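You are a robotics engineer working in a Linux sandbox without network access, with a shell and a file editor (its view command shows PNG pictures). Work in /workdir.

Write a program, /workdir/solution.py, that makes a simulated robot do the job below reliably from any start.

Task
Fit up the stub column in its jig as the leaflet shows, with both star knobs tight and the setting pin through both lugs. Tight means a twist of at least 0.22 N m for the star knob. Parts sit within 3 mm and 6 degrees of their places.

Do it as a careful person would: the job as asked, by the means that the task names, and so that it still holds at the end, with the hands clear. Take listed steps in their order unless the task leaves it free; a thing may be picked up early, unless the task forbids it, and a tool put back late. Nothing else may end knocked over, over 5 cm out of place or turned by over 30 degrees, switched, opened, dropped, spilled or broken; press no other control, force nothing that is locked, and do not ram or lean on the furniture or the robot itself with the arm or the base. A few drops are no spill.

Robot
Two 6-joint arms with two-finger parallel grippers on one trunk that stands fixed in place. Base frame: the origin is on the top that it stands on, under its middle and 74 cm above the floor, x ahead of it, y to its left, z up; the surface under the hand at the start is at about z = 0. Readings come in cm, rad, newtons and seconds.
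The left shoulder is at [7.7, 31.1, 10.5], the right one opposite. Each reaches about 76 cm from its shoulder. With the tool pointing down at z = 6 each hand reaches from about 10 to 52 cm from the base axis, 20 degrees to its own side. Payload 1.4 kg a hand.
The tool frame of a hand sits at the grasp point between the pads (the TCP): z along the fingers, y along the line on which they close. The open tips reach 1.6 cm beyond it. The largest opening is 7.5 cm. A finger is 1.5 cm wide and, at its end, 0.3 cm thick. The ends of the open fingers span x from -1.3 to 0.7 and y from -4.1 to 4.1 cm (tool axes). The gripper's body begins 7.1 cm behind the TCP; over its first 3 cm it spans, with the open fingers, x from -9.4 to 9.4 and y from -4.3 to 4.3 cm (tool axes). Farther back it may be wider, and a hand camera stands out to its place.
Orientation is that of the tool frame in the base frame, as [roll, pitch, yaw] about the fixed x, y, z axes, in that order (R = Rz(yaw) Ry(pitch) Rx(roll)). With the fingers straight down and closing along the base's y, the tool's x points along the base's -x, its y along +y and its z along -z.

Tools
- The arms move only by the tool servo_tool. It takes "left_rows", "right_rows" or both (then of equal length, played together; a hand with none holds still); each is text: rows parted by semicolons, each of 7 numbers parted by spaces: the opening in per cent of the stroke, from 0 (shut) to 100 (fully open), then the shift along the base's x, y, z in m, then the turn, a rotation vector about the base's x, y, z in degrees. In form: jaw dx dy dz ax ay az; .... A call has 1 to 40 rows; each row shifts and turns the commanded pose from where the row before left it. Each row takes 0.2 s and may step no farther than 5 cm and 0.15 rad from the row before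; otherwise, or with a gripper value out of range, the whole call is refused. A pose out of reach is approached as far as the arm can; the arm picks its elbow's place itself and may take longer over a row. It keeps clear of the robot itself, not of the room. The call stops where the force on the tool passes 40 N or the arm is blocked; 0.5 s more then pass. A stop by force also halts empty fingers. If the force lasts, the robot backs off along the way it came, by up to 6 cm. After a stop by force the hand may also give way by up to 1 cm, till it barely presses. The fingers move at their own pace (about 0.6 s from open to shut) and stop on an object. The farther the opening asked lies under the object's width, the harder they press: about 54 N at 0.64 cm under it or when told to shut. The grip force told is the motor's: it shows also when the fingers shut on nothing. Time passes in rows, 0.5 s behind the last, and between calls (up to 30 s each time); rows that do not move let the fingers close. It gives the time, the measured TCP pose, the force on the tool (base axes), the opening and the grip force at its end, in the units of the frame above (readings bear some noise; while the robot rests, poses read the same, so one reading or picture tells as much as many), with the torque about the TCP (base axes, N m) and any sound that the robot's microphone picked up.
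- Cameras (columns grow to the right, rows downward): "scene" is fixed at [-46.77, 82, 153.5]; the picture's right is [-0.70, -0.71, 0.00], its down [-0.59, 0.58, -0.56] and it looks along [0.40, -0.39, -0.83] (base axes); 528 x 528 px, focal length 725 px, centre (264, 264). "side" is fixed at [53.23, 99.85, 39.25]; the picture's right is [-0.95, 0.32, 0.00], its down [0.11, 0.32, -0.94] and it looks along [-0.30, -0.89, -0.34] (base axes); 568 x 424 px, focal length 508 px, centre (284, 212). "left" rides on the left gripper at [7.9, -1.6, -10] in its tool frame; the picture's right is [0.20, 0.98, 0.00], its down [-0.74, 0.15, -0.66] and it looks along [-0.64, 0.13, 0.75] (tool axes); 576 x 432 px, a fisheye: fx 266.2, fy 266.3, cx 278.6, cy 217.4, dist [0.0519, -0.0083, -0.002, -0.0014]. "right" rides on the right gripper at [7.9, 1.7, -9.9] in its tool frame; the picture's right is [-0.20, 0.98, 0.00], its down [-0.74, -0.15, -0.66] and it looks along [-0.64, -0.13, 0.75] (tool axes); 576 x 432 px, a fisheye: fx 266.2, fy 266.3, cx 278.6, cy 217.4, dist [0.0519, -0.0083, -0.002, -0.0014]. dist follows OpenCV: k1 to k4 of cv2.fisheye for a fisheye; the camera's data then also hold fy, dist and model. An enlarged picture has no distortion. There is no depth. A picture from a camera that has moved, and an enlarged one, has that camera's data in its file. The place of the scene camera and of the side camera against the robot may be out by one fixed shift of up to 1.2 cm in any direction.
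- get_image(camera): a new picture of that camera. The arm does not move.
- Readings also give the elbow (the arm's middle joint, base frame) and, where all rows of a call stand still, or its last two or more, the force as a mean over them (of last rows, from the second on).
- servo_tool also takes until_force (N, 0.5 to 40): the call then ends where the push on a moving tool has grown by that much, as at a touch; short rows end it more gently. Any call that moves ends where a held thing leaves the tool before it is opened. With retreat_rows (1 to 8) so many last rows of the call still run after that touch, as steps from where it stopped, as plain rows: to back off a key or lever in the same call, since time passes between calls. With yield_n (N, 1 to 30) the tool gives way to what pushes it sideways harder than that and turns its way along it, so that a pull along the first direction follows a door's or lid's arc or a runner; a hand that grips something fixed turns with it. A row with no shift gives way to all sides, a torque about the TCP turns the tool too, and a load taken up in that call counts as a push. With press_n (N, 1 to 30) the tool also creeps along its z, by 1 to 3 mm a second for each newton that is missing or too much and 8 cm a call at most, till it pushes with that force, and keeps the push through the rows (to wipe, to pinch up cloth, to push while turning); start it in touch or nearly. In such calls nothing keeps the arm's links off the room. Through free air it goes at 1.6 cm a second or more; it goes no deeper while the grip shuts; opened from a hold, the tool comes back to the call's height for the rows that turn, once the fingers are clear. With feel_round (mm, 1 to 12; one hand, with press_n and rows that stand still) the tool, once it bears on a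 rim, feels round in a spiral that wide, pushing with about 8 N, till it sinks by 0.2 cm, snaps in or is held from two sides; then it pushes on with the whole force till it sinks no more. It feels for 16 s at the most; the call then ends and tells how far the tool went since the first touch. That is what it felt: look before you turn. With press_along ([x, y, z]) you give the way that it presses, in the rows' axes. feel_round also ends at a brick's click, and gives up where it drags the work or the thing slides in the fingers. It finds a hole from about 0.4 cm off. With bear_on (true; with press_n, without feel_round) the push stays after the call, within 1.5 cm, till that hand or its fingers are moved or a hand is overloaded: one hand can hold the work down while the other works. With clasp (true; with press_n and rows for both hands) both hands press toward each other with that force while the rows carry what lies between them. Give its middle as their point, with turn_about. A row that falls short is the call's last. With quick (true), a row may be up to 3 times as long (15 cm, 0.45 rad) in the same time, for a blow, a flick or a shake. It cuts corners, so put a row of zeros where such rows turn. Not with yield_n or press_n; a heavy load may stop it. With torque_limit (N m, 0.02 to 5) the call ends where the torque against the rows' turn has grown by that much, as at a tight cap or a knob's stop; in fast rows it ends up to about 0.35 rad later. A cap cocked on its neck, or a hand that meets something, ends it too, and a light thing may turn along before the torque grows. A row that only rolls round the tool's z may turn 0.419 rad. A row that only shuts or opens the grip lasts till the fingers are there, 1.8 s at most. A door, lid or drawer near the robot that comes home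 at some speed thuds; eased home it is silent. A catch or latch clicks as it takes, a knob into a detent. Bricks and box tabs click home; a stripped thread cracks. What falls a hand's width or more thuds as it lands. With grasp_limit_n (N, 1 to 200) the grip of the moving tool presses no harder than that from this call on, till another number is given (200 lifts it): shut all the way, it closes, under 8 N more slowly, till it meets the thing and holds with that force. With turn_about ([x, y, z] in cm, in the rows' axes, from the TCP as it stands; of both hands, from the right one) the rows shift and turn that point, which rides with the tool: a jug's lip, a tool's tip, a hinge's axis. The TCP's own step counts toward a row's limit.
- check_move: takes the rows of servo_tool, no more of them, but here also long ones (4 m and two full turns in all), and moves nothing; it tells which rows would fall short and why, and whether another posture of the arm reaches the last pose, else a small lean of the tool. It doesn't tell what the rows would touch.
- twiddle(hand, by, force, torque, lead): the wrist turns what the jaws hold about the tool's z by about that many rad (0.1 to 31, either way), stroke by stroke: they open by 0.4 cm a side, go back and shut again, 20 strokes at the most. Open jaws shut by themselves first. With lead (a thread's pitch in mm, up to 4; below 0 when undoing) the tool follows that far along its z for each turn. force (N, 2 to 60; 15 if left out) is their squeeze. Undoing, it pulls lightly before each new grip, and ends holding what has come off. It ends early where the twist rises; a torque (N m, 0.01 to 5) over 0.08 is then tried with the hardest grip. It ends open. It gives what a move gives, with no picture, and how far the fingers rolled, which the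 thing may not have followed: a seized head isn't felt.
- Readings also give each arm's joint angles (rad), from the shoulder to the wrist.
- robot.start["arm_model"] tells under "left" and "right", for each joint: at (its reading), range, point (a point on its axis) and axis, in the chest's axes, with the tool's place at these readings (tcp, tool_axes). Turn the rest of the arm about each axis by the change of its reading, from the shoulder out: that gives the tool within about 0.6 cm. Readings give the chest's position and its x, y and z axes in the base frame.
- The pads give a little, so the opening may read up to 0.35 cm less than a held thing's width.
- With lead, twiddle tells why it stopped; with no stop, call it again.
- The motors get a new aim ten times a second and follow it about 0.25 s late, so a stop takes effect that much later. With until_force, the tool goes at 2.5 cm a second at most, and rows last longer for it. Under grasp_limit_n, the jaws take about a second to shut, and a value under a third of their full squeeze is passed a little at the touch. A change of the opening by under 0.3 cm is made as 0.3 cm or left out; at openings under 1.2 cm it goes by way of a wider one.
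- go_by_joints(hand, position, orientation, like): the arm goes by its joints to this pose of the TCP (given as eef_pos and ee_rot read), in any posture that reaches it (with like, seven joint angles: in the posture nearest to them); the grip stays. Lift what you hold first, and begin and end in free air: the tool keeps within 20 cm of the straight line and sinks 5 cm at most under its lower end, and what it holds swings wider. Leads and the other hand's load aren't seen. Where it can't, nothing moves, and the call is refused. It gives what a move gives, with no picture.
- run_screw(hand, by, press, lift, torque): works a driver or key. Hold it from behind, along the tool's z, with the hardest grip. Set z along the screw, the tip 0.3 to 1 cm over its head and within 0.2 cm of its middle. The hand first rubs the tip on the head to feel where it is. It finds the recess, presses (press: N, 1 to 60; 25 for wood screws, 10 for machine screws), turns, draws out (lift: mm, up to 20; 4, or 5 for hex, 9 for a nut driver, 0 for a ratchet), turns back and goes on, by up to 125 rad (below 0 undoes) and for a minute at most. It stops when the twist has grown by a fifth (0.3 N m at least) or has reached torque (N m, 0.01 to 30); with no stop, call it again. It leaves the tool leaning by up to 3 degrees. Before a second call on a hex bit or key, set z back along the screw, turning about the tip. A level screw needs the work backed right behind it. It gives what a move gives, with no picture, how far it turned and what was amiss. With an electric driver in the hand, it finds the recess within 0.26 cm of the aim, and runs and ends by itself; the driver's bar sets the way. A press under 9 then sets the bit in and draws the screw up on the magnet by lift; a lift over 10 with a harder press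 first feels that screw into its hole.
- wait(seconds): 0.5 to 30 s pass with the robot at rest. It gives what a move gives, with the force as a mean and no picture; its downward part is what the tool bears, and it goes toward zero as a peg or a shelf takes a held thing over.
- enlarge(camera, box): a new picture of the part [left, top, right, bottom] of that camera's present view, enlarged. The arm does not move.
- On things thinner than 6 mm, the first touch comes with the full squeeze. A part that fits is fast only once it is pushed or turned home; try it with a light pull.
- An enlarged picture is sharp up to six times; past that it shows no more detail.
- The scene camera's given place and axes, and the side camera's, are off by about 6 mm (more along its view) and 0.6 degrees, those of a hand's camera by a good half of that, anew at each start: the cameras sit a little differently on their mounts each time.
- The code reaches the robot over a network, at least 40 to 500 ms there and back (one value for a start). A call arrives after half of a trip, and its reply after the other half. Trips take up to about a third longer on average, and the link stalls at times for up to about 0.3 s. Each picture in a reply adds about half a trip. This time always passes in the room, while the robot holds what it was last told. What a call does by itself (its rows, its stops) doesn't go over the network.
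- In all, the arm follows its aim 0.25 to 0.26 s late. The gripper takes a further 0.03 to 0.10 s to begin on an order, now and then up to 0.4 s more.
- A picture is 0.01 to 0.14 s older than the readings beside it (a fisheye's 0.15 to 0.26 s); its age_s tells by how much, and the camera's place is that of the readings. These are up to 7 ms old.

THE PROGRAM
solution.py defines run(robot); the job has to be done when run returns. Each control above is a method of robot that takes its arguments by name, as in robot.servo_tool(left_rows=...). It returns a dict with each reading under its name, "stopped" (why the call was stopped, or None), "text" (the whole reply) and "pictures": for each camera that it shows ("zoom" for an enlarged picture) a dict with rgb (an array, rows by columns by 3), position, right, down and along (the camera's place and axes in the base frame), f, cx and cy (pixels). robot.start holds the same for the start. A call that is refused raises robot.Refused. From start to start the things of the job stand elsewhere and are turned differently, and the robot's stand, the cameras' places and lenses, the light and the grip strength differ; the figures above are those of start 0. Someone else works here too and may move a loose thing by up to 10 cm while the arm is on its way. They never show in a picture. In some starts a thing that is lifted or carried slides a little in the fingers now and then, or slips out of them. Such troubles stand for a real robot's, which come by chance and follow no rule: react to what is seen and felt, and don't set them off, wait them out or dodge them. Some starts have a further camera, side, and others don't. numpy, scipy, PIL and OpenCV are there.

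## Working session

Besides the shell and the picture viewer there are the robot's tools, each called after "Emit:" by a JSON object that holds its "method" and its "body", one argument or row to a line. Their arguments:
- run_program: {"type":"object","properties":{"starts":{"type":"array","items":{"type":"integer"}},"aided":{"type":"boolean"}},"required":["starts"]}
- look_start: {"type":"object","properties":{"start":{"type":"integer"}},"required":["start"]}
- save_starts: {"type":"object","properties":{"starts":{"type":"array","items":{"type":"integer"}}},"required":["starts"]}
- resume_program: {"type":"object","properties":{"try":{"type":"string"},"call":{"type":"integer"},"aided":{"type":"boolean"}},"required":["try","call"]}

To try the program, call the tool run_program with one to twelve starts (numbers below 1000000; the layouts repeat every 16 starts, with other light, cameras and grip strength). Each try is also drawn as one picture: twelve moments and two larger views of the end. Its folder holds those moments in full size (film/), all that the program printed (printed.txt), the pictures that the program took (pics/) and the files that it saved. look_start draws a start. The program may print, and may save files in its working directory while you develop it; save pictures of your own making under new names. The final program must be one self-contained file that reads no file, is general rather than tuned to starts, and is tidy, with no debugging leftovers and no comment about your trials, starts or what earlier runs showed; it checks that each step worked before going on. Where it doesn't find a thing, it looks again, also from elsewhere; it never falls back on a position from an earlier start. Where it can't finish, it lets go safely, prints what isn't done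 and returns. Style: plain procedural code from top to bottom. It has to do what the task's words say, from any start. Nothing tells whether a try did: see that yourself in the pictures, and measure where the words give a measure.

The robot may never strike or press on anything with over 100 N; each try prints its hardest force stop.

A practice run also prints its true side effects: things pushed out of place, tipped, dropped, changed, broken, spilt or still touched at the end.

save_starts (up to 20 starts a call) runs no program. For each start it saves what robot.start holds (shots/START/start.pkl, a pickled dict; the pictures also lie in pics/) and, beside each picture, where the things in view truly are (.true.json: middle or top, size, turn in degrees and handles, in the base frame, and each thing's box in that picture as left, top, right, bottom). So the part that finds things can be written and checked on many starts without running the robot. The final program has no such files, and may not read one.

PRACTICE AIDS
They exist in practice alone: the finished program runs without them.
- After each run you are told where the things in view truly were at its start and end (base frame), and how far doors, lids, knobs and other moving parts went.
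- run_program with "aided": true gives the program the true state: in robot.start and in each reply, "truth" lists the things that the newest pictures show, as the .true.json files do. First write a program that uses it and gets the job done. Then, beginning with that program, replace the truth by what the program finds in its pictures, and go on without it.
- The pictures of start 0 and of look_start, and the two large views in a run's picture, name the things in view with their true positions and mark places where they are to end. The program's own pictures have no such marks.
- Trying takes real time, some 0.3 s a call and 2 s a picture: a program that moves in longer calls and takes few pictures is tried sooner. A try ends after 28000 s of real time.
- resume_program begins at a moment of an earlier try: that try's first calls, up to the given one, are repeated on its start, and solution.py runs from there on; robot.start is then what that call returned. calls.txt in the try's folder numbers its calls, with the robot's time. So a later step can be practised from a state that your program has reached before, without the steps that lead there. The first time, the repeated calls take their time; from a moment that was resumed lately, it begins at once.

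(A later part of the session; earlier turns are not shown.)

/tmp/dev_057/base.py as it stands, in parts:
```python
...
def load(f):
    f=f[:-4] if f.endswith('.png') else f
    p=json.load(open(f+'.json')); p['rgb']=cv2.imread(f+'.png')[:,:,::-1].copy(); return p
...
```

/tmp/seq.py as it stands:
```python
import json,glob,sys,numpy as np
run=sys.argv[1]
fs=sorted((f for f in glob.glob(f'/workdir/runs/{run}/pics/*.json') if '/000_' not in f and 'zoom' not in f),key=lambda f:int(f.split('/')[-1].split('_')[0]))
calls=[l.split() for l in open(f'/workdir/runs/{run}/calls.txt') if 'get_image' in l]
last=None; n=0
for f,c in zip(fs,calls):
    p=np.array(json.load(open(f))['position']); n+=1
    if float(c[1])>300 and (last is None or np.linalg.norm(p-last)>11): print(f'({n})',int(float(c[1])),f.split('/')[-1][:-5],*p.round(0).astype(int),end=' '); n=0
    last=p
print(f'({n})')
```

```bash
cd /workdir; md5sum solution.py runs/060_*/solution.py | cut -c1-60; for s in 539 541 542 544 545 547 549 551; do echo "== $s"; python /tmp/seq.py 060_start$s | cut -c1-1700; done; python - <<'E'
import cv2,glob,numpy as np
im=cv2.imread('/workdir/runs/060_start539/film.png'); print(im.shape)
print(sorted(glob.glob('/workdir/runs/060_start539/film/*')))
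E
```

```text
7e586f1ab813b13c4ddd014c9a98e824  solution.py
7e586f1ab813b13c4ddd014c9a98e824  runs/060_start539/solution
7e586f1ab813b13c4ddd014c9a98e824  runs/060_start541/solution
7e586f1ab813b13c4ddd014c9a98e824  runs/060_start542/solution
7e586f1ab813b13c4ddd014c9a98e824  runs/060_start544/solution
7e586f1ab813b13c4ddd014c9a98e824  runs/060_start545/solution
7e586f1ab813b13c4ddd014c9a98e824  runs/060_start547/solution
7e586f1ab813b13c4ddd014c9a98e824  runs/060_start549/solution
7e586f1ab813b13c4ddd014c9a98e824  runs/060_start551/solution
== 539
(37) 309 181_left 24 30 19 (6) 354 214_left -1 59 16 (5) 385 238_left 38 27 20 (6) 425 269_left 11 44 16 (5) 464 296_left 24 23 19 (6) 507 328_left 46 28 18 (5) 549 358_left 34 27 20 (3) 577 376_left 30 40 19 (1) 588 380_left 41 30 24 (14) 937 514_left 38 -16 21 (6) 980 548_left 26 11 23 (20) 1381 717_left 54 58 28 (3) 1394 726_left 48 47 17 (8) 1451 768_left 34 30 14 (9) 1530 823_left 29 35 23 (6) 1594 856_right 16 -17 23 (5) 1644 885_right 10 16 19 (4) 1688 911_left -4 15 13 (9) 1745 957_left 13 23 11 (6) 1792 986_left 20 -1 23 (5) 1843 1016_left 27 24 24 (7) 1887 1048_left 20 26 23 (3) 1909 1058_left 17 3 23 (5) 1947 1083_left 29 29 23 (7) 1993 1117_left 37 13 22 (3) 2014 1127_left 24 -4 22 (5) 2047 1152_left 35 27 23 (7) 2089 1184_left 15 20 20 (3) 2110 1195_left 45 44 18 (6) 2163 1229_left 29 33 26 (19) 2307 1327_right 11 -8 10 (5) 2340 1352_right 32 11 19 (12) 2451 1420_left 44 29 16 (4) 2502 1451_right 45 4 8 (8) 2581 1504_right 28 10 19 (11) 2675 1569_left 16 30 29 (6) 2704 1587_left 40 2 11 (5) 2750 1619_left 4 24 22 (18) 2866 1710_right 30 9 32 (3) 2881 1720_right 32 11 20 (4) 2916 1746_right 27 8 27 (10) 2985 1794_right 31 12 33 (2)
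== 541
(33) 305 170_left 66 49 25 (3) 319 180_left 43 39 16 (5) 355 210_left 54 47 26 (1) 359 213_left 47 40 35 (1) 372 218_left 37 68 22 (1) 383 223_left 43 53 26 (3) 397 232_left 45 39 14 (7) 445 273_left 34 26 16 (5) 479 300_left 42 49 14 (5) 517 329_left 25 4 18 (5) 562 358_left 68 45 17 (4) 608 390_left 46 51 27 (2) 621 397_left 64 46 21 (1) 638 403_left 42 66 19 (3) 649 411_left 52 47 10 (6) 688 444_left 43 9 14 (6) 745 478_right 25 -30 16 (6) 780 505_right 13 -1 14 (5) 823 535_left 12 16 16 (5) 859 563_left 41 15 18 (3) 887 582_left 51 30 18 (1) 895 586_left 41 15 20 (25) 1327 781_left 21 8 16 (22) 1605 946_left 31 21 20 (1) 1616 950_left 31 5 22 (14) 1941 1076_left 57 39 11 (3) 1953 1085_left 66 34 7 (5) 2035 1141_left 39 37 29 (2) 2050 1148_left 22 34 27 (1) 2063 1152_left 40 36 31 (3) 2074 1160_left 29 35 23 (5) 2103 1184_left 32 23 22 (6) 2162 1217_right 14 -5 23 (5) 2204 1241_right 26 6 17 (4) 2246 1267_left 10 6 21 (5) 2275 1292_left 33 13 22 (10) 2340 1342_left 35 1 21 (3) 2359 1352_left 13 11 13 (5) 2389 1376_left 29 2 12 (5) 2425 1399_left 42 20 21 (11) 2505 1452_left 35 33 19 (3) 2521 1463_left 12 5 15 (5) 2553 1487_left 29 2 13 (9) 2628 1541_left 10 0 15 (5) 2664 1566_left 26 28 12 (6) 2705 1596_left 55 26 11 (5) 2740 1623_left 33 6 21 (13) 2838 1696_left 22 4 13 (5) 2874 1723_left 34 5 22 (5) 2909 1748_left 19 0 13 (5) 2941 1774_left 32 7 21 (6) 2989 1809_left 34 27 29 (6) 3014 1827_left 11 -4 11 (5) 3046 1851_left 21 33 18 (17) 3122 1927_left 27 10 32 (3) 3142 1937_right 32 6 22 (4) 3173 1961_right 26 7 30 (3) 3186 1970_right 24 11 18 (6) 3252 2013_right 30 4 30 (2)
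== 542
(44) 342 216_left 19 50 16 (5) 383 243_left 36 32 20 (6) 420 272_left 24 56 15 (5) 457 301_left 27 17 19 (5) 494 328_left 39 9 14 (6) 532 363_left 19 5 19 (3) 563 384_left 32 17 18 (1) 576 389_left 26 -1 21 (14) 931 524_right 48 -25 11 (4) 951 539_right 49 -12 30 (1) 965 543_right 56 -21 27 (1) 979 548_right 44 -24 19 (9) 1033 587_right 37 -3 11 (4) 1088 623_left 37 8 14 (12) 1177 693_left 30 33 16 (1) 1185 697_left 35 16 22 (20) 1578 847_left 54 47 25 (3) 1593 856_left 40 46 16 (7) 1651 898_left 21 14 16 (5) 1693 923_right 19 -27 15 (5) 1730 949_right 31 -3 13 (5) 1773 974_left 31 20 23 (11) 1852 1030_right 37 -3 21 (3) 1883 1044_left 15 -14 12 (6) 1941 1082_left 30 33 13 (5) 1979 1106_right 17 -22 15 (5) 2017 1132_right 13 17 13 (5) 2059 1162_right 16 -17 15 (5) 2090 1185_right 31 -2 13 (8) 2152 1230_left 37 29 16 (6) 2197 1262_left 31 26 24 (5) 2237 1287_right 21 -16 13 (6) 2282 1322_right 32 3 22 (8) 2339 1363_right 20 -11 13 (5) 2376 1390_right 29 3 22 (9) 2455 1445_left 18 17 28 (6) 2480 1463_right 21 -24 10 (5) 2517 1491_right 6 16 19 (17) 2608 1573_right 30 0 29 (9) 2675 1620_right 33 -1 31 (2)
== 544
(37) 329 176_left 25 19 19 (6) 381 211_left 23 33 12 (5) 422 236_left 26 18 16 (5) 466 264_left 52 33 12 (5) 508 289_left 35 35 16 (5) 557 318_right 41 -12 11 (7) 620 365_right 39 -1 9 (4) 675 397_left 50 16 16 (5) 722 426_left 34 17 20 (5) 795 468_left 32 30 20 (1) 804 472_left 34 16 22 (21) 1221 637_right 21 -24 18 (5) 1264 664_right 29 -1 21 (4) 1313 694_right 20 8 20 (1) 1332 703_left 26 -2 22 (14) 1689 836_left 15 48 26 (8) 1744 869_left 22 13 23 (7) 1806 901_left 30 -2 23 (5) 1853 928_left 30 19 24 (6) 1907 960_right 36 1 18 (3) 1926 970_right 9 -12 16 (5) 1967 997_right 30 -2 14 (6) 2039 1037_left 6 -10 13 (6) 2098 1072_left 30 33 13 (5) 2145 1099_right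 15 -17 23 (5) 2185 1126_right 10 14 18 (18) 2328 1222_left 45 37 16 (6) 2381 1253_left 31 25 26 (7) 2443 1290_right 14 -7 13 (6) 2492 1322_right 32 3 21 (6) 2543 1356_right 17 -2 13 (6) 2595 1391_right 29 3 22 (6) 2647 1423_left 15 18 29 (6) 2676 1441_right 13 -14 11 (5) 2711 1465_right 6 17 18 (22) 2853 1577_right 27 1 30 (10) 2906 1615_right 22 1 21 (8) 2985 1668_right 30 -4 31 (2)
== 545
(37) 310 180_left 23 2 18 (6) 357 213_left 6 7 16 (1) 370 221_left 20 20 14 (3) 383 230_left 16 10 29 (2) 409 241_right 14 0 20 (4) 439 257_left 10 16 17 (5) 468 281_left 34 13 19 (8) 540 331_left 15 32 17 (5) 576 356_left 8 -7 16 (9) 647 405_right 26 -18 20 (5) 691 434_right 41 -29 14 (6) 734 467_right 41 -5 11 (10) 828 533_left 28 7 20 (4) 861 556_left 38 15 20 (1) 877 563_left 33 0 23 (14) 1227 697_right 51 -35 17 (6) 1262 726_right 30 -17 20 (3) 1292 744_right 21 -8 20 (1) 1301 748_right 31 -17 22 (14) 1653 884_left 57 43 27 (3) 1667 894_left 50 31 21 (8) 1730 940_left 30 10 20 (8) 1808 987_right 15 -37 14 (5) 1846 1012_right 30 -18 12 (5) 1890 1036_left 29 3 21 (13) 2002 1111_right 37 -15 17 (3) 2019 1120_right 20 -27 24 (5) 2056 1144_right 15 3 19 (4) 2095 1168_left 4 9 12 (6) 2132 1198_left 30 17 13 (5) 2178 1224_right 18 -22 24 (5) 2207 1247_right 9 -7 18 (14) 2297 1322_right 14 1 12 (6) 2342 1353_right 18 -32 22 (5) 2380 1380_right 38 -7 16 (5) 2431 1415_right 41 -21 16 (3) 2443 1423_right 32 -7 14 (8) 2504 1470_right 31 -18 15 (10) 2596 1530_left 41 34 16 (5) 2634 1555_left 29 9 26 (13) 2733 1622_right 20 -27 16 (5) 2767 1646_right 32 -13 24 (5) 2808 1671_right 19 -22 16 (5) 2850 1699_right 29 -13 25 (10) 2924 1752_right 15 0 30 (6) 2966 1773_right 19 -35 10 (5) 3006 1797_right 7 1 18 (17) 3101 1877_right 34 -14 29 (3) 3124 1888_left 22 12 24 (7) 3196 1934_right 32 -14 32 (2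)
== 547
(48) 323 227_left 39 26 19 (11) 388 283_left 26 26 18 (8) 440 327_left 35 15 18 (6) 472 357_left 20 14 20 (5) 516 393_left 31 23 20 (1) 527 398_left 25 8 22 (14) 843 532_left 40 12 14 (6) 886 569_left 32 23 16 (4) 941 602_left 29 44 16 (1) 953 607_left 42 28 22 (14) 1267 734_left 41 62 23 (11) 1329 785_left 20 24 16 (5) 1374 811_right 14 -16 23 (5) 1409 837_right 12 13 18 (10) 1479 892_left 14 24 10 (19) 1604 989_left 23 4 23 (6) 1653 1022_left 28 22 23 (6) 1690 1051_left 14 26 22 (6) 1713 1070_left 33 24 25 (11) 1783 1124_left 25 -1 23 (5) 1820 1151_left 30 29 24 (6) 1854 1179_left 41 14 20 (3) 1872 1191_right 8 -13 14 (5) 1901 1215_right 30 6 13 (8) 1959 1261_left 49 43 16 (5) 2008 1294_left 41 35 28 (2) 2021 1302_left 41 21 28 (1) 2035 1308_left 38 49 24 (3) 2048 1317_left 44 28 16 (5) 2089 1348_left 31 33 26 (19) 2225 1450_right 13 -6 9 (5) 2260 1480_right 32 10 19 (7) 2310 1521_right 11 -1 10 (6) 2359 1558_right 28 10 19 (16) 2490 1660_left 15 27 27 (6) 2516 1681_right 24 -9 20 (5) 2555 1706_right 28 13 19 (18) 2625 1785_right 32 10 31 (3) 2637 1795_right 23 9 19 (7) 2689 1835_right 34 11 31 (2)
== 549
(37) 300 170_left 27 23 20 (6) 358 210_left 47 29 17 (5) 393 235_left 38 16 20 (5) 437 267_left 52 34 12 (1) 451 275_left 41 51 14 (3) 463 283_left 50 49 29 (1) 468 286_left 54 38 28 (1) 485 292_left 38 43 22 (4) 509 306_left 52 26 14 (6) 557 337_left 26 16 18 (6) 602 371_left 12 8 18 (3) 619 380_left 18 -5 16 (6) 675 418_left 33 15 19 (5) 722 450_left 31 32 18 (1) 731 454_left 33 14 21 (20) 1144 616_right 36 -12 16 (6) 1205 658_right 32 -5 19 (5) 1245 685_right 18 7 18 (1) 1262 692_left 25 -1 22 (14) 1615 830_left 46 21 26 (3) 1630 838_left 34 24 24 (5) 1663 862_left 22 13 23 (5) 1716 890_right 18 -18 14 (5) 1755 914_right 30 -5 12 (5) 1803 941_left 31 19 23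 (11) 1899 1001_right 34 -2 16 (3) 1930 1014_left 14 -10 13 (6) 1990 1051_left 31 33 12 (6) 2050 1087_right 18 -23 14 (5) 2091 1113_right 15 15 12 (8) 2169 1168_right 15 -13 12 (6) 2208 1196_right 31 -5 12 (11) 2297 1255_left 34 33 16 (5) 2346 1283_left 31 25 25 (6) 2402 1318_right 23 -13 12 (5) 2446 1346_right 33 1 21 (6) 2493 1377_right 23 -8 12 (6) 2535 1407_right 29 1 21 (5) 2581 1434_left 13 16 29 (6) 2610 1452_right 20 -21 9 (5) 2648 1478_right 8 14 18 (17) 2755 1563_right 32 1 30 (3) 2770 1573_right 23 -1 21 (8) 2848 1625_right 35 -5 24 (2)
== 551
(42) 333 206_left 15 45 16 (5) 368 234_left 25 4 19 (7) 434 269_left 16 36 19 (3) 464 292_left 22 36 24 (2) 491 303_right 6 24 22 (1) 514 311_left 23 19 19 (1) 526 315_left 16 39 25 (1) 541 321_left 12 28 20 (4) 560 333_left 23 27 17 (5) 594 358_left 34 22 19 (6) 632 389_left 10 1 17 (5) 661 412_left 28 12 20 (3) 683 428_left 38 22 19 (1) 696 433_left 34 6 23 (20) 1058 600_left 17 -7 19 (4) 1096 628_left 30 6 18 (1) 1116 635_right 29 -11 22 (20) 1495 792_left 52 51 28 (3) 1508 801_left 42 38 21 (7) 1565 842_left 29 17 21 (8) 1630 884_right 12 -18 23 (5) 1665 909_right 21 -3 18 (4) 1707 935_left 6 -4 22 (5) 1744 963_left 29 9 22 (10) 1825 1023_right 35 -9 17 (3) 1841 1033_right 16 -33 23 (5) 1884 1063_right 10 11 19 (4) 1927 1090_left 22 17 16 (3) 1940 1099_left 2 9 14 (5) 1969 1122_left 30 23 13 (5) 2013 1149_right 15 -28 23 (5) 2048 1176_right 9 -3 18 (9) 2113 1229_right 13 8 13 (7) 2158 1266_right 13 -23 23 (5) 2185 1289_right 8 -2 18 (5) 2229 1318_left 22 -3 22 (6) 2264 1347_left 23 7 24 (7) 2305 1382_left 15 -3 17 (3) 2322 1392_left 39 45 16 (6) 2369 1426_left 29 14 26 (6) 2419 1461_right 17 -23 16 (6) 2457 1493_right 31 -6 24 (5) 2495 1518_right 13 -18 16 (5) 2527 1545_right 27 -6 25 (6) 2571 1578_right 13 4 31 (6)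 2608 1598_right 26 -29 19 (5) 2643 1624_right 36 -1 25 (22) 2753 1729_right 37 -9 21 (8) 2817 1781_right 35 -11 32 (2)
(1000, 1280, 3)
['/workdir/runs/060_start539/film/00_0s.png', '/workdir/runs/060_start539/film/01_54s.png', '/workdir/runs/060_start539/film/02_143s.png', '/workdir/runs/060_start539/film/03_241s.png', '/workdir/runs/060_start539/film/04_387s.png', '/workdir/runs/060_start539/film/05_775s.png', '/workdir/runs/060_start539/film/06_959s.png', '/workdir/runs/060_start539/film/07_1329s.png', '/workdir/runs/060_start539/film/08_1638s.png', '/workdir/runs/060_start539/film/09_2014s.png', '/workdir/runs/060_start539/film/10_2746s.png', '/workdir/runs/060_start539/film/11_3001s.png']
```

```bash
cd /workdir; cat > /tmp/mont.py <<'E'
import cv2,glob,sys,numpy as np
def pics(run,lo,hi):
    fs=sorted((f for f in glob.glob(f'/workdir/runs/{run}/pics/*.png') if 'zoom' not in f),key=lambda f:int(f.split('/')[-1].split('_')[0]))
    return [f for f in fs if lo<=int(f.split('/')[-1].split('_')[0])<=hi]
rows=[]
for a in sys.argv[2:]:
    s,lo,hi=a.split(':'); fs=pics('060_start'+s,int(lo),int(hi))
    idx=np.unique(np.linspace(0,len(fs)-1,5).round().astype(int)); ims=[]
    for i in idx:
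        im=cv2.resize(cv2.imread(fs[i]),(384,288),interpolation=cv2.INTER_AREA); cv2.putText(im,s+' '+fs[i].split('/')[-1][:-4],(5,18),0,0.6,(0,255,255),2); ims.append(im)
    while len(ims)<5: ims.append(0*ims[0])
    rows.append(np.hstack(ims))
cv2.imwrite(sys.argv[1],(255*(np.vstack(rows)/255.)**0.8).astype(np.uint8))
E
python /tmp/mont.py /tmp/a.png 541:205:228 541:383:408 542:524:552 545:208:245; python /tmp/mont.py /tmp/b.png 547:1282:1320 549:262:296 551:264:292 551:292:325
python - <<'E'
import cv2,numpy as np
ims=[]
for s in (539,541,542,544,545,547,549,551):
    im=cv2.imread(f'/workdir/runs/060_start{s}/film.png'); ims.append(im)
print(ims[0].shape)
E
```

```text
(1000, 1280, 3)
```

View /tmp/a.png

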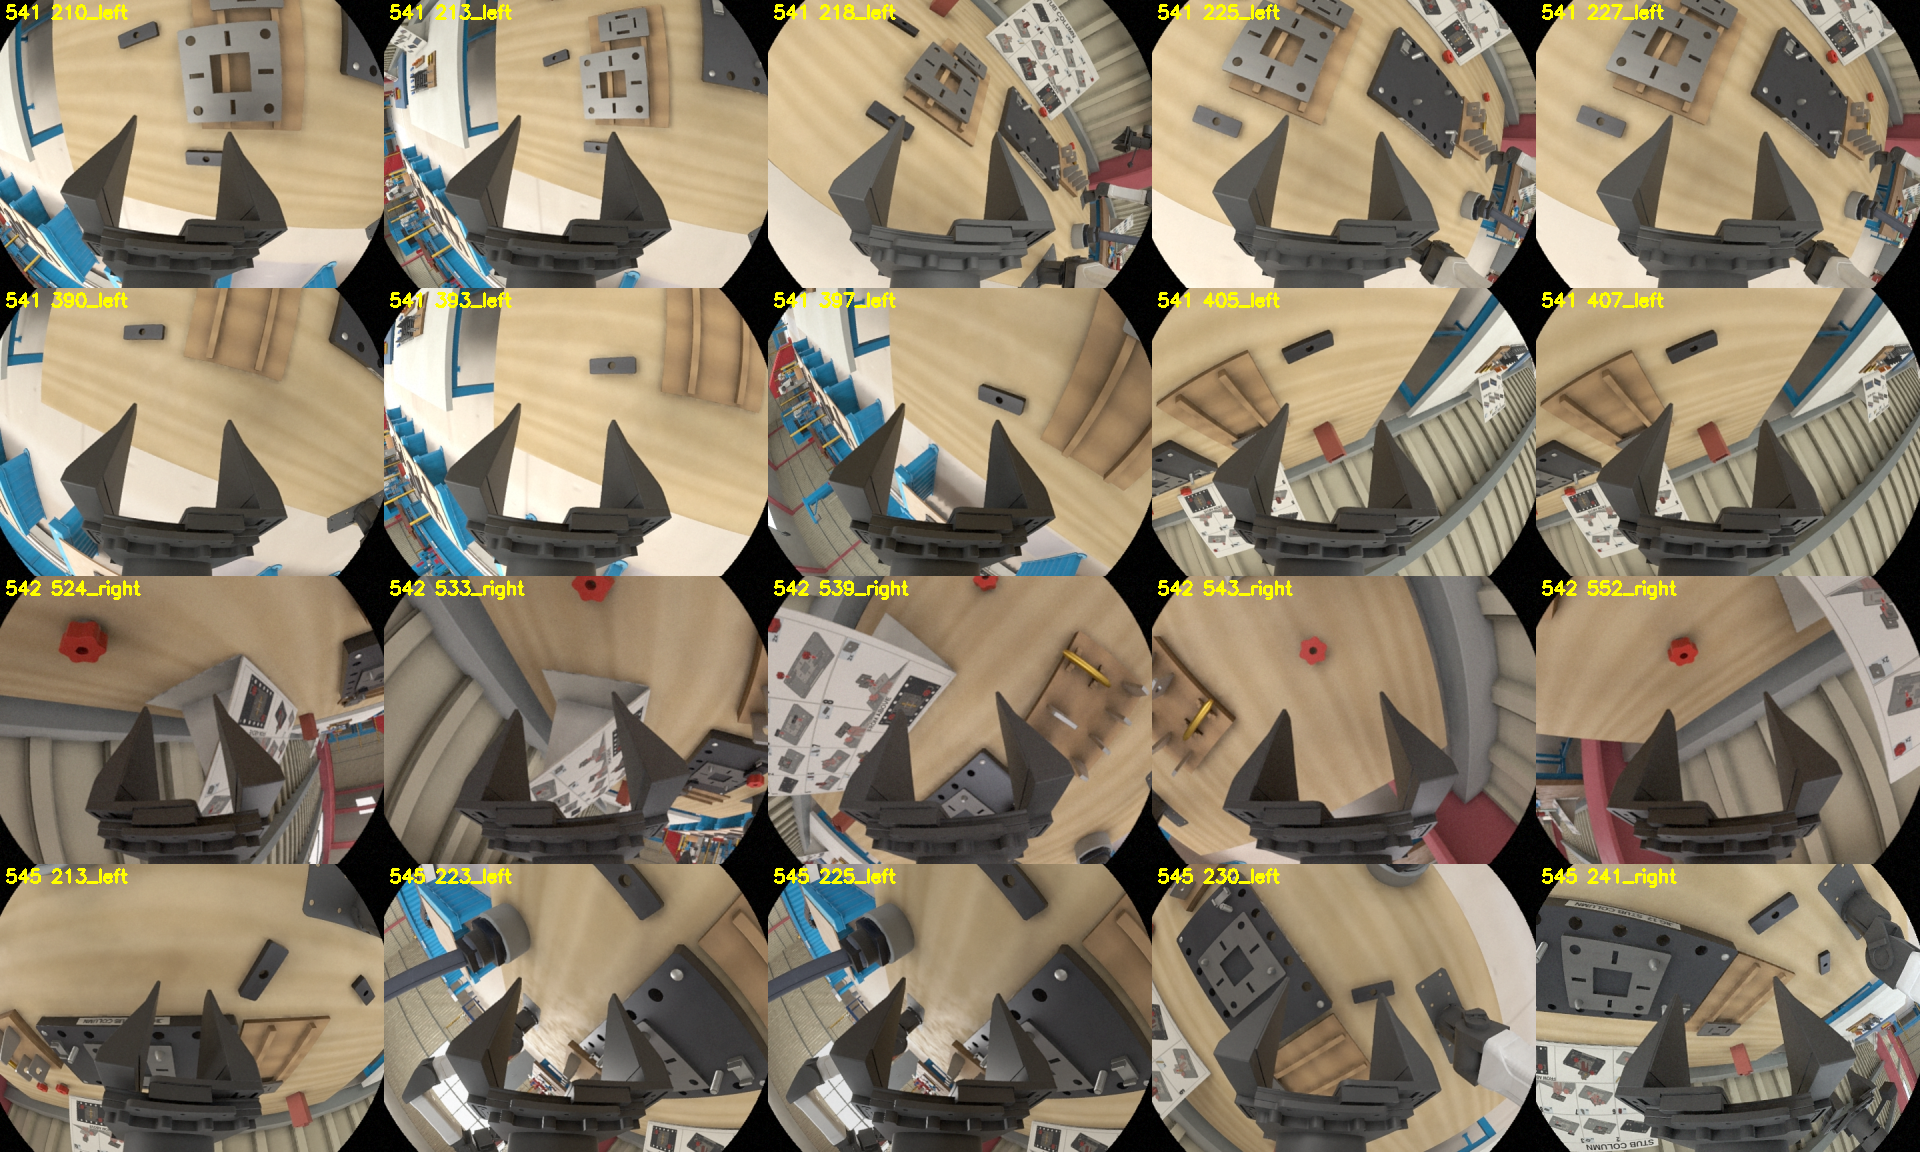

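View /tmp/b.png

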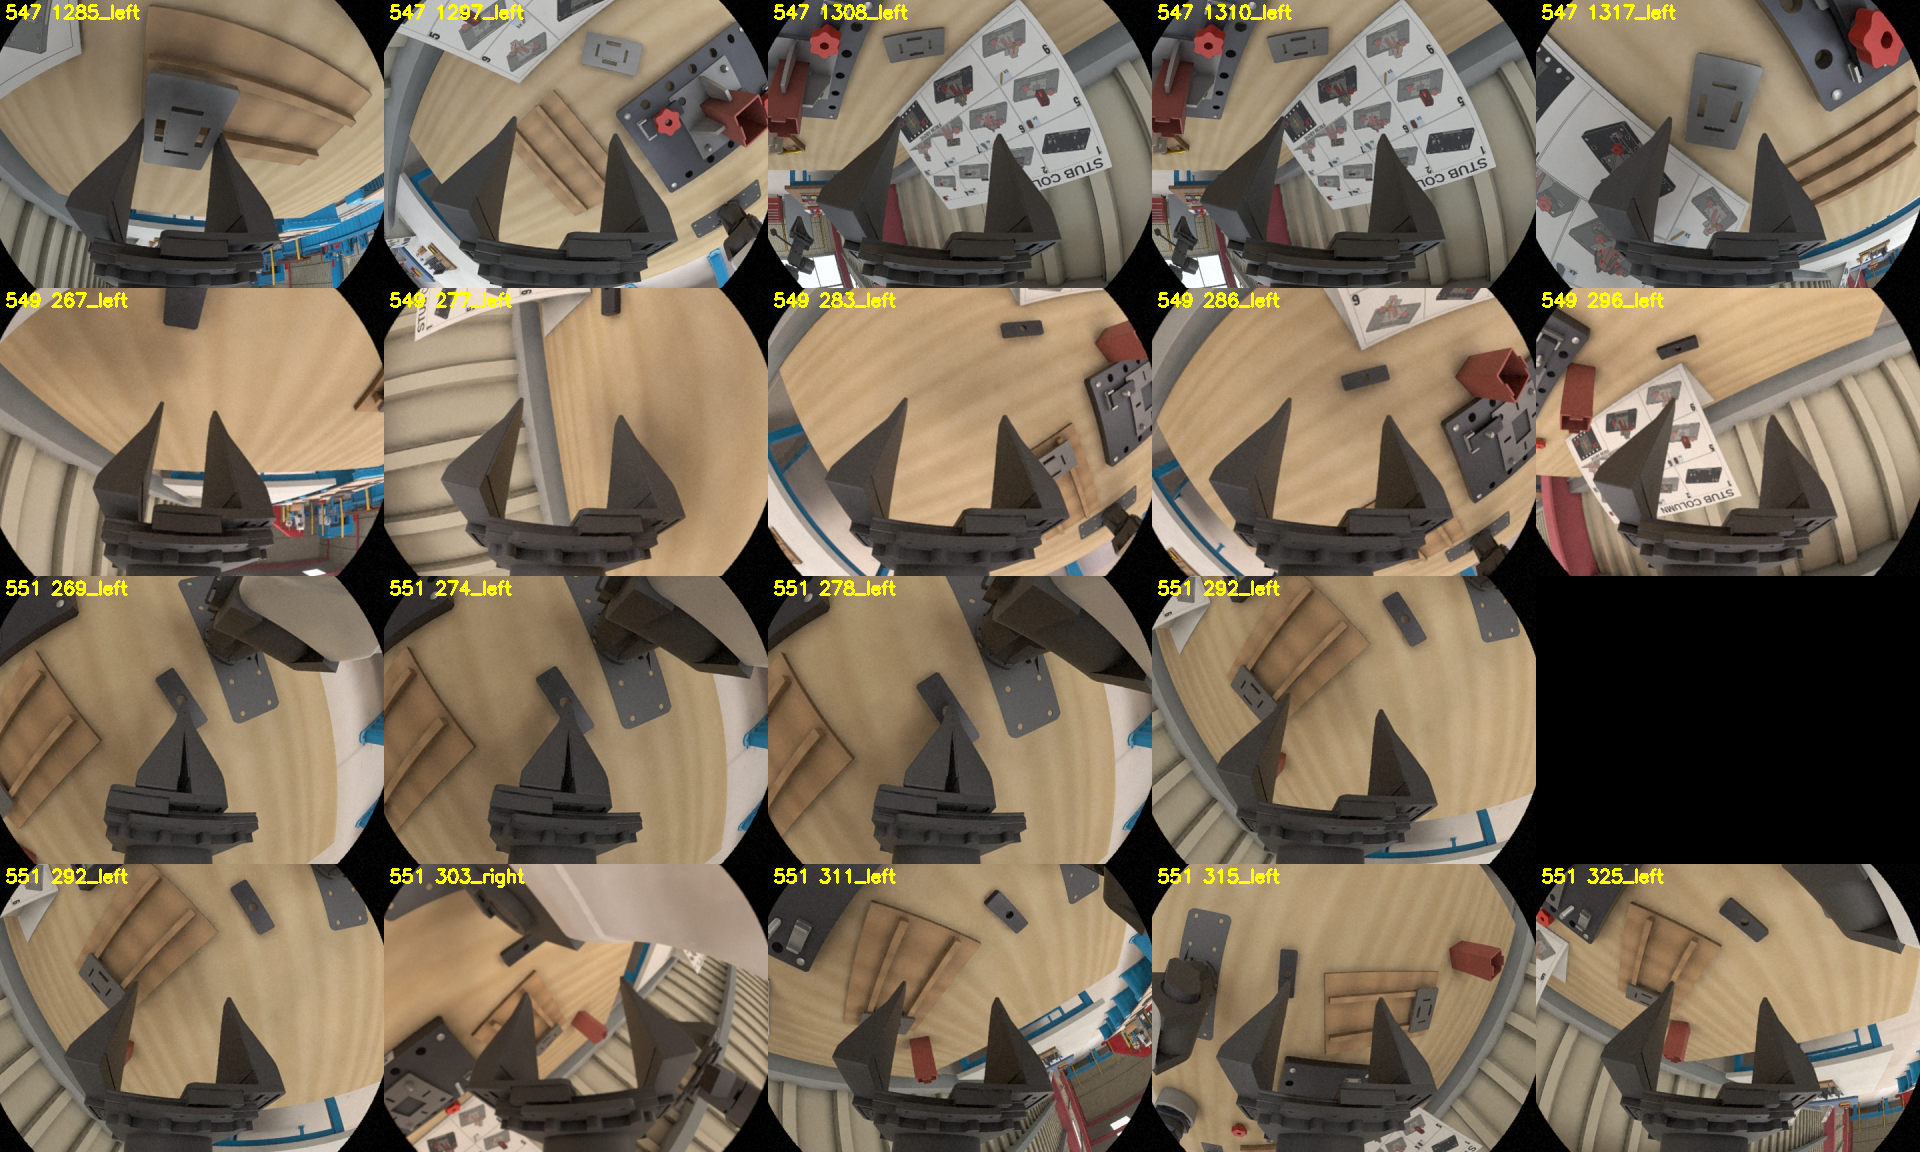

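View /workdir/runs/060_start551/film.png

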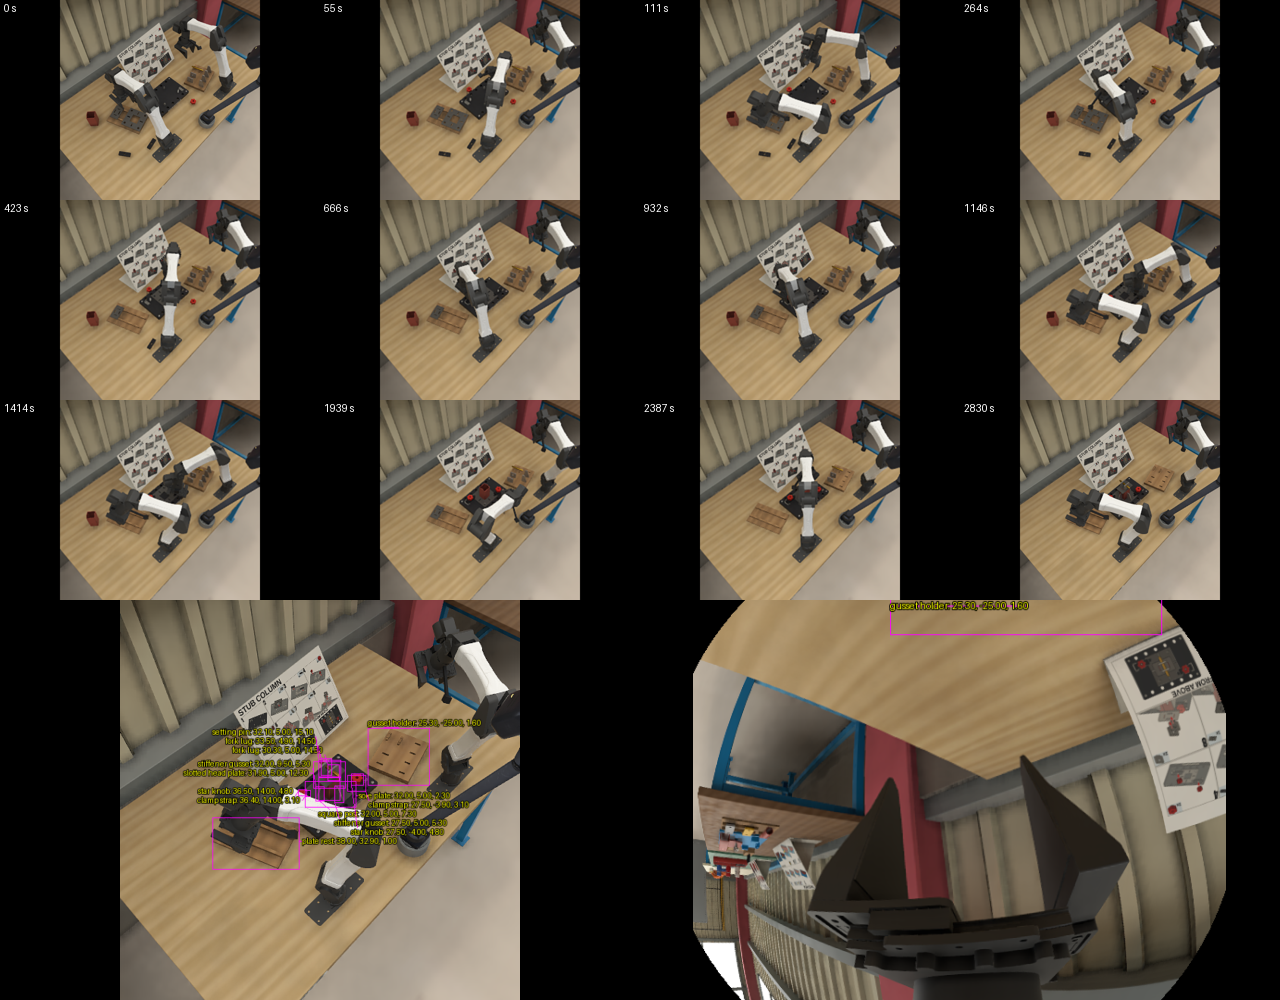

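```bash
cd /workdir; python /tmp/mont.py /tmp/a.png 541:168:192 541:192:213 547:1261:1285 547:1283:1297; awk '$2>1980 && $2<2012' runs/060_start547/calls.txt | tr '\n' ';'; echo; awk '$2>325 && $2<360' runs/060_start541/calls.txt | tr '\n' ';'; ls runs/060_start547/pics | grep -E "^12(8|9)[0-9].*png" | tr '\n' ' '; python - <<'E'
import json,glob
for s,lo,hi in ((547,1278,1296),(541,186,212)):
    for f in sorted(glob.glob(f'/workdir/runs/060_start{s}/pics/*.json'),key=lambda f:int(f.split('/')[-1].split('_')[0])):
        n=int(f.split('/')[-1].split('_')[0])
        if lo<=n<=hi and 'zoom' not in f: print(s,f.split('/')[-1],[round(v,1) for v in json.load(open(f))['position']])
E
```

```text
1213 1980.6 s wait;1214 1980.7 s get_image;1215 1980.9 s enlarge;1216 1983.4 s servo_tool;1217 1985.0 s servo_tool;1218 1986.1 s wait;1219 1986.2 s get_image;1220 1986.4 s enlarge;1221 1992.3 s servo_tool;1222 1995.9 s servo_tool;1223 1997.3 s servo_tool;1224 1998.9 s servo_tool;1225 2005.2 s servo_tool;1226 2006.8 s servo_tool;1227 2007.9 s wait;1228 2008.0 s get_image;1229 2010.6 s servo_tool;1230 2011.7 s wait;1231 2011.8 s get_image;
154 326.0 s servo_tool;155 327.4 s servo_tool;156 328.6 s wait;157 328.8 s get_image;158 329.1 s enlarge;159 330.7 s servo_tool;160 331.9 s wait;161 332.1 s get_image;162 332.4 s enlarge;163 334.4 s servo_tool;164 336.7 s servo_tool;165 338.2 s servo_tool;166 339.7 s servo_tool;167 340.9 s wait;168 341.0 s get_image;169 341.3 s enlarge;170 344.4 s servo_tool;171 345.9 s servo_tool;172 348.3 s servo_tool;173 352.4 s servo_tool;174 354.1 s servo_tool;175 355.3 s wait;176 355.4 s get_image;177 358.4 s servo_tool;178 359.5 s wait;179 359.7 s get_image;1280_left.png 1281_zoom.png 1285_left.png 1286_zoom.png 1294_left.png 1297_left.png 1298_zoom.png 547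 1280_left.json [49.2, 42.7, 11.1]
547 1285_left.json [49.4, 42.8, 14.0]
547 1294_left.json [40.7, 35.4, 28.5]
541 189_left.json [43.1, 39.7, 12.4]
541 193_left.json [43.1, 39.7, 12.4]
541 201_left.json [43.2, 39.8, 16.1]
541 210_left.json [53.8, 46.6, 26.3]
```

View /tmp/a.png

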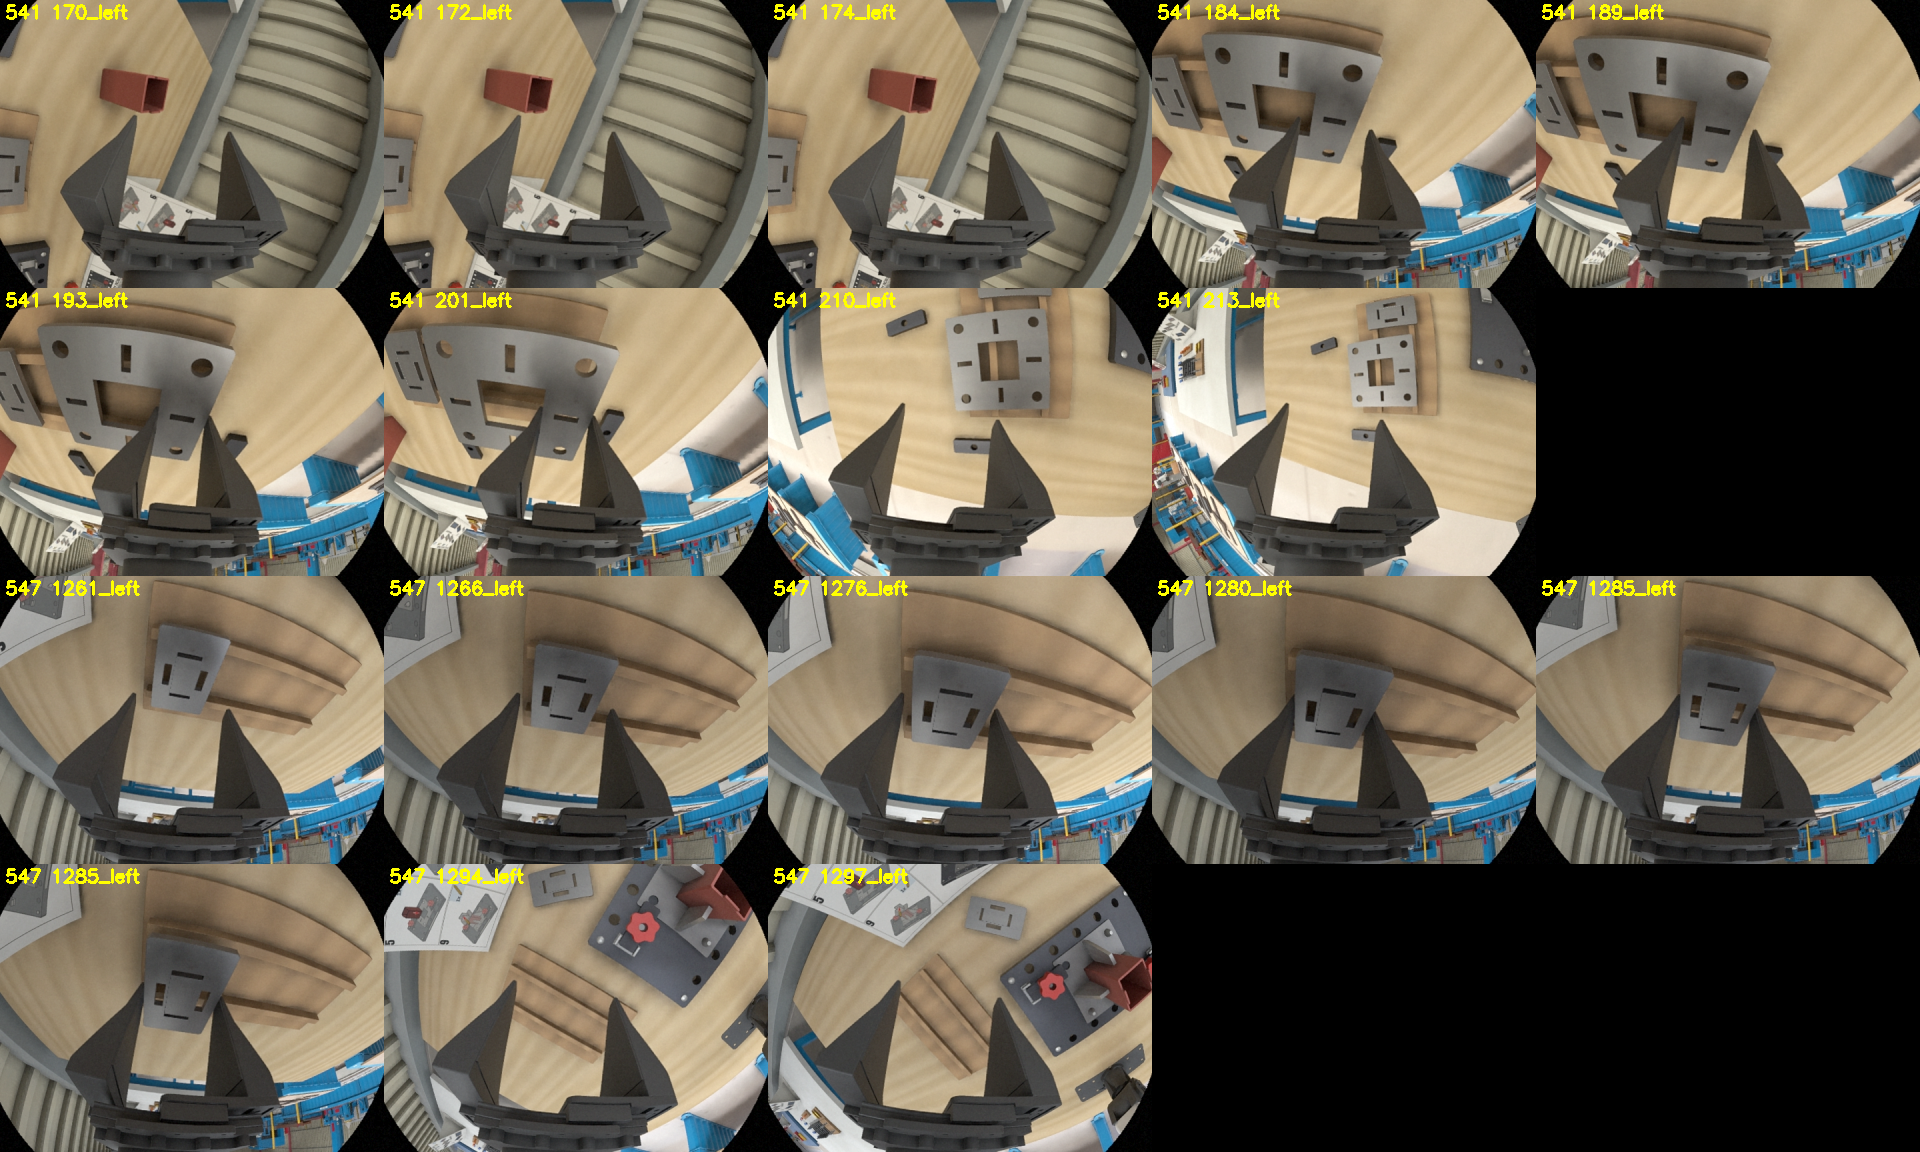

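```bash
cd /workdir; cmp solution.py runs/060_start551/solution.py && cmp solution.py runs/057_start520/solution.py && python -m py_compile solution.py && echo "solution.py is the tested file"; grep -nE "open\(|pickle|truth|imwrite" solution.py
```

```text
solution.py is the tested file
```

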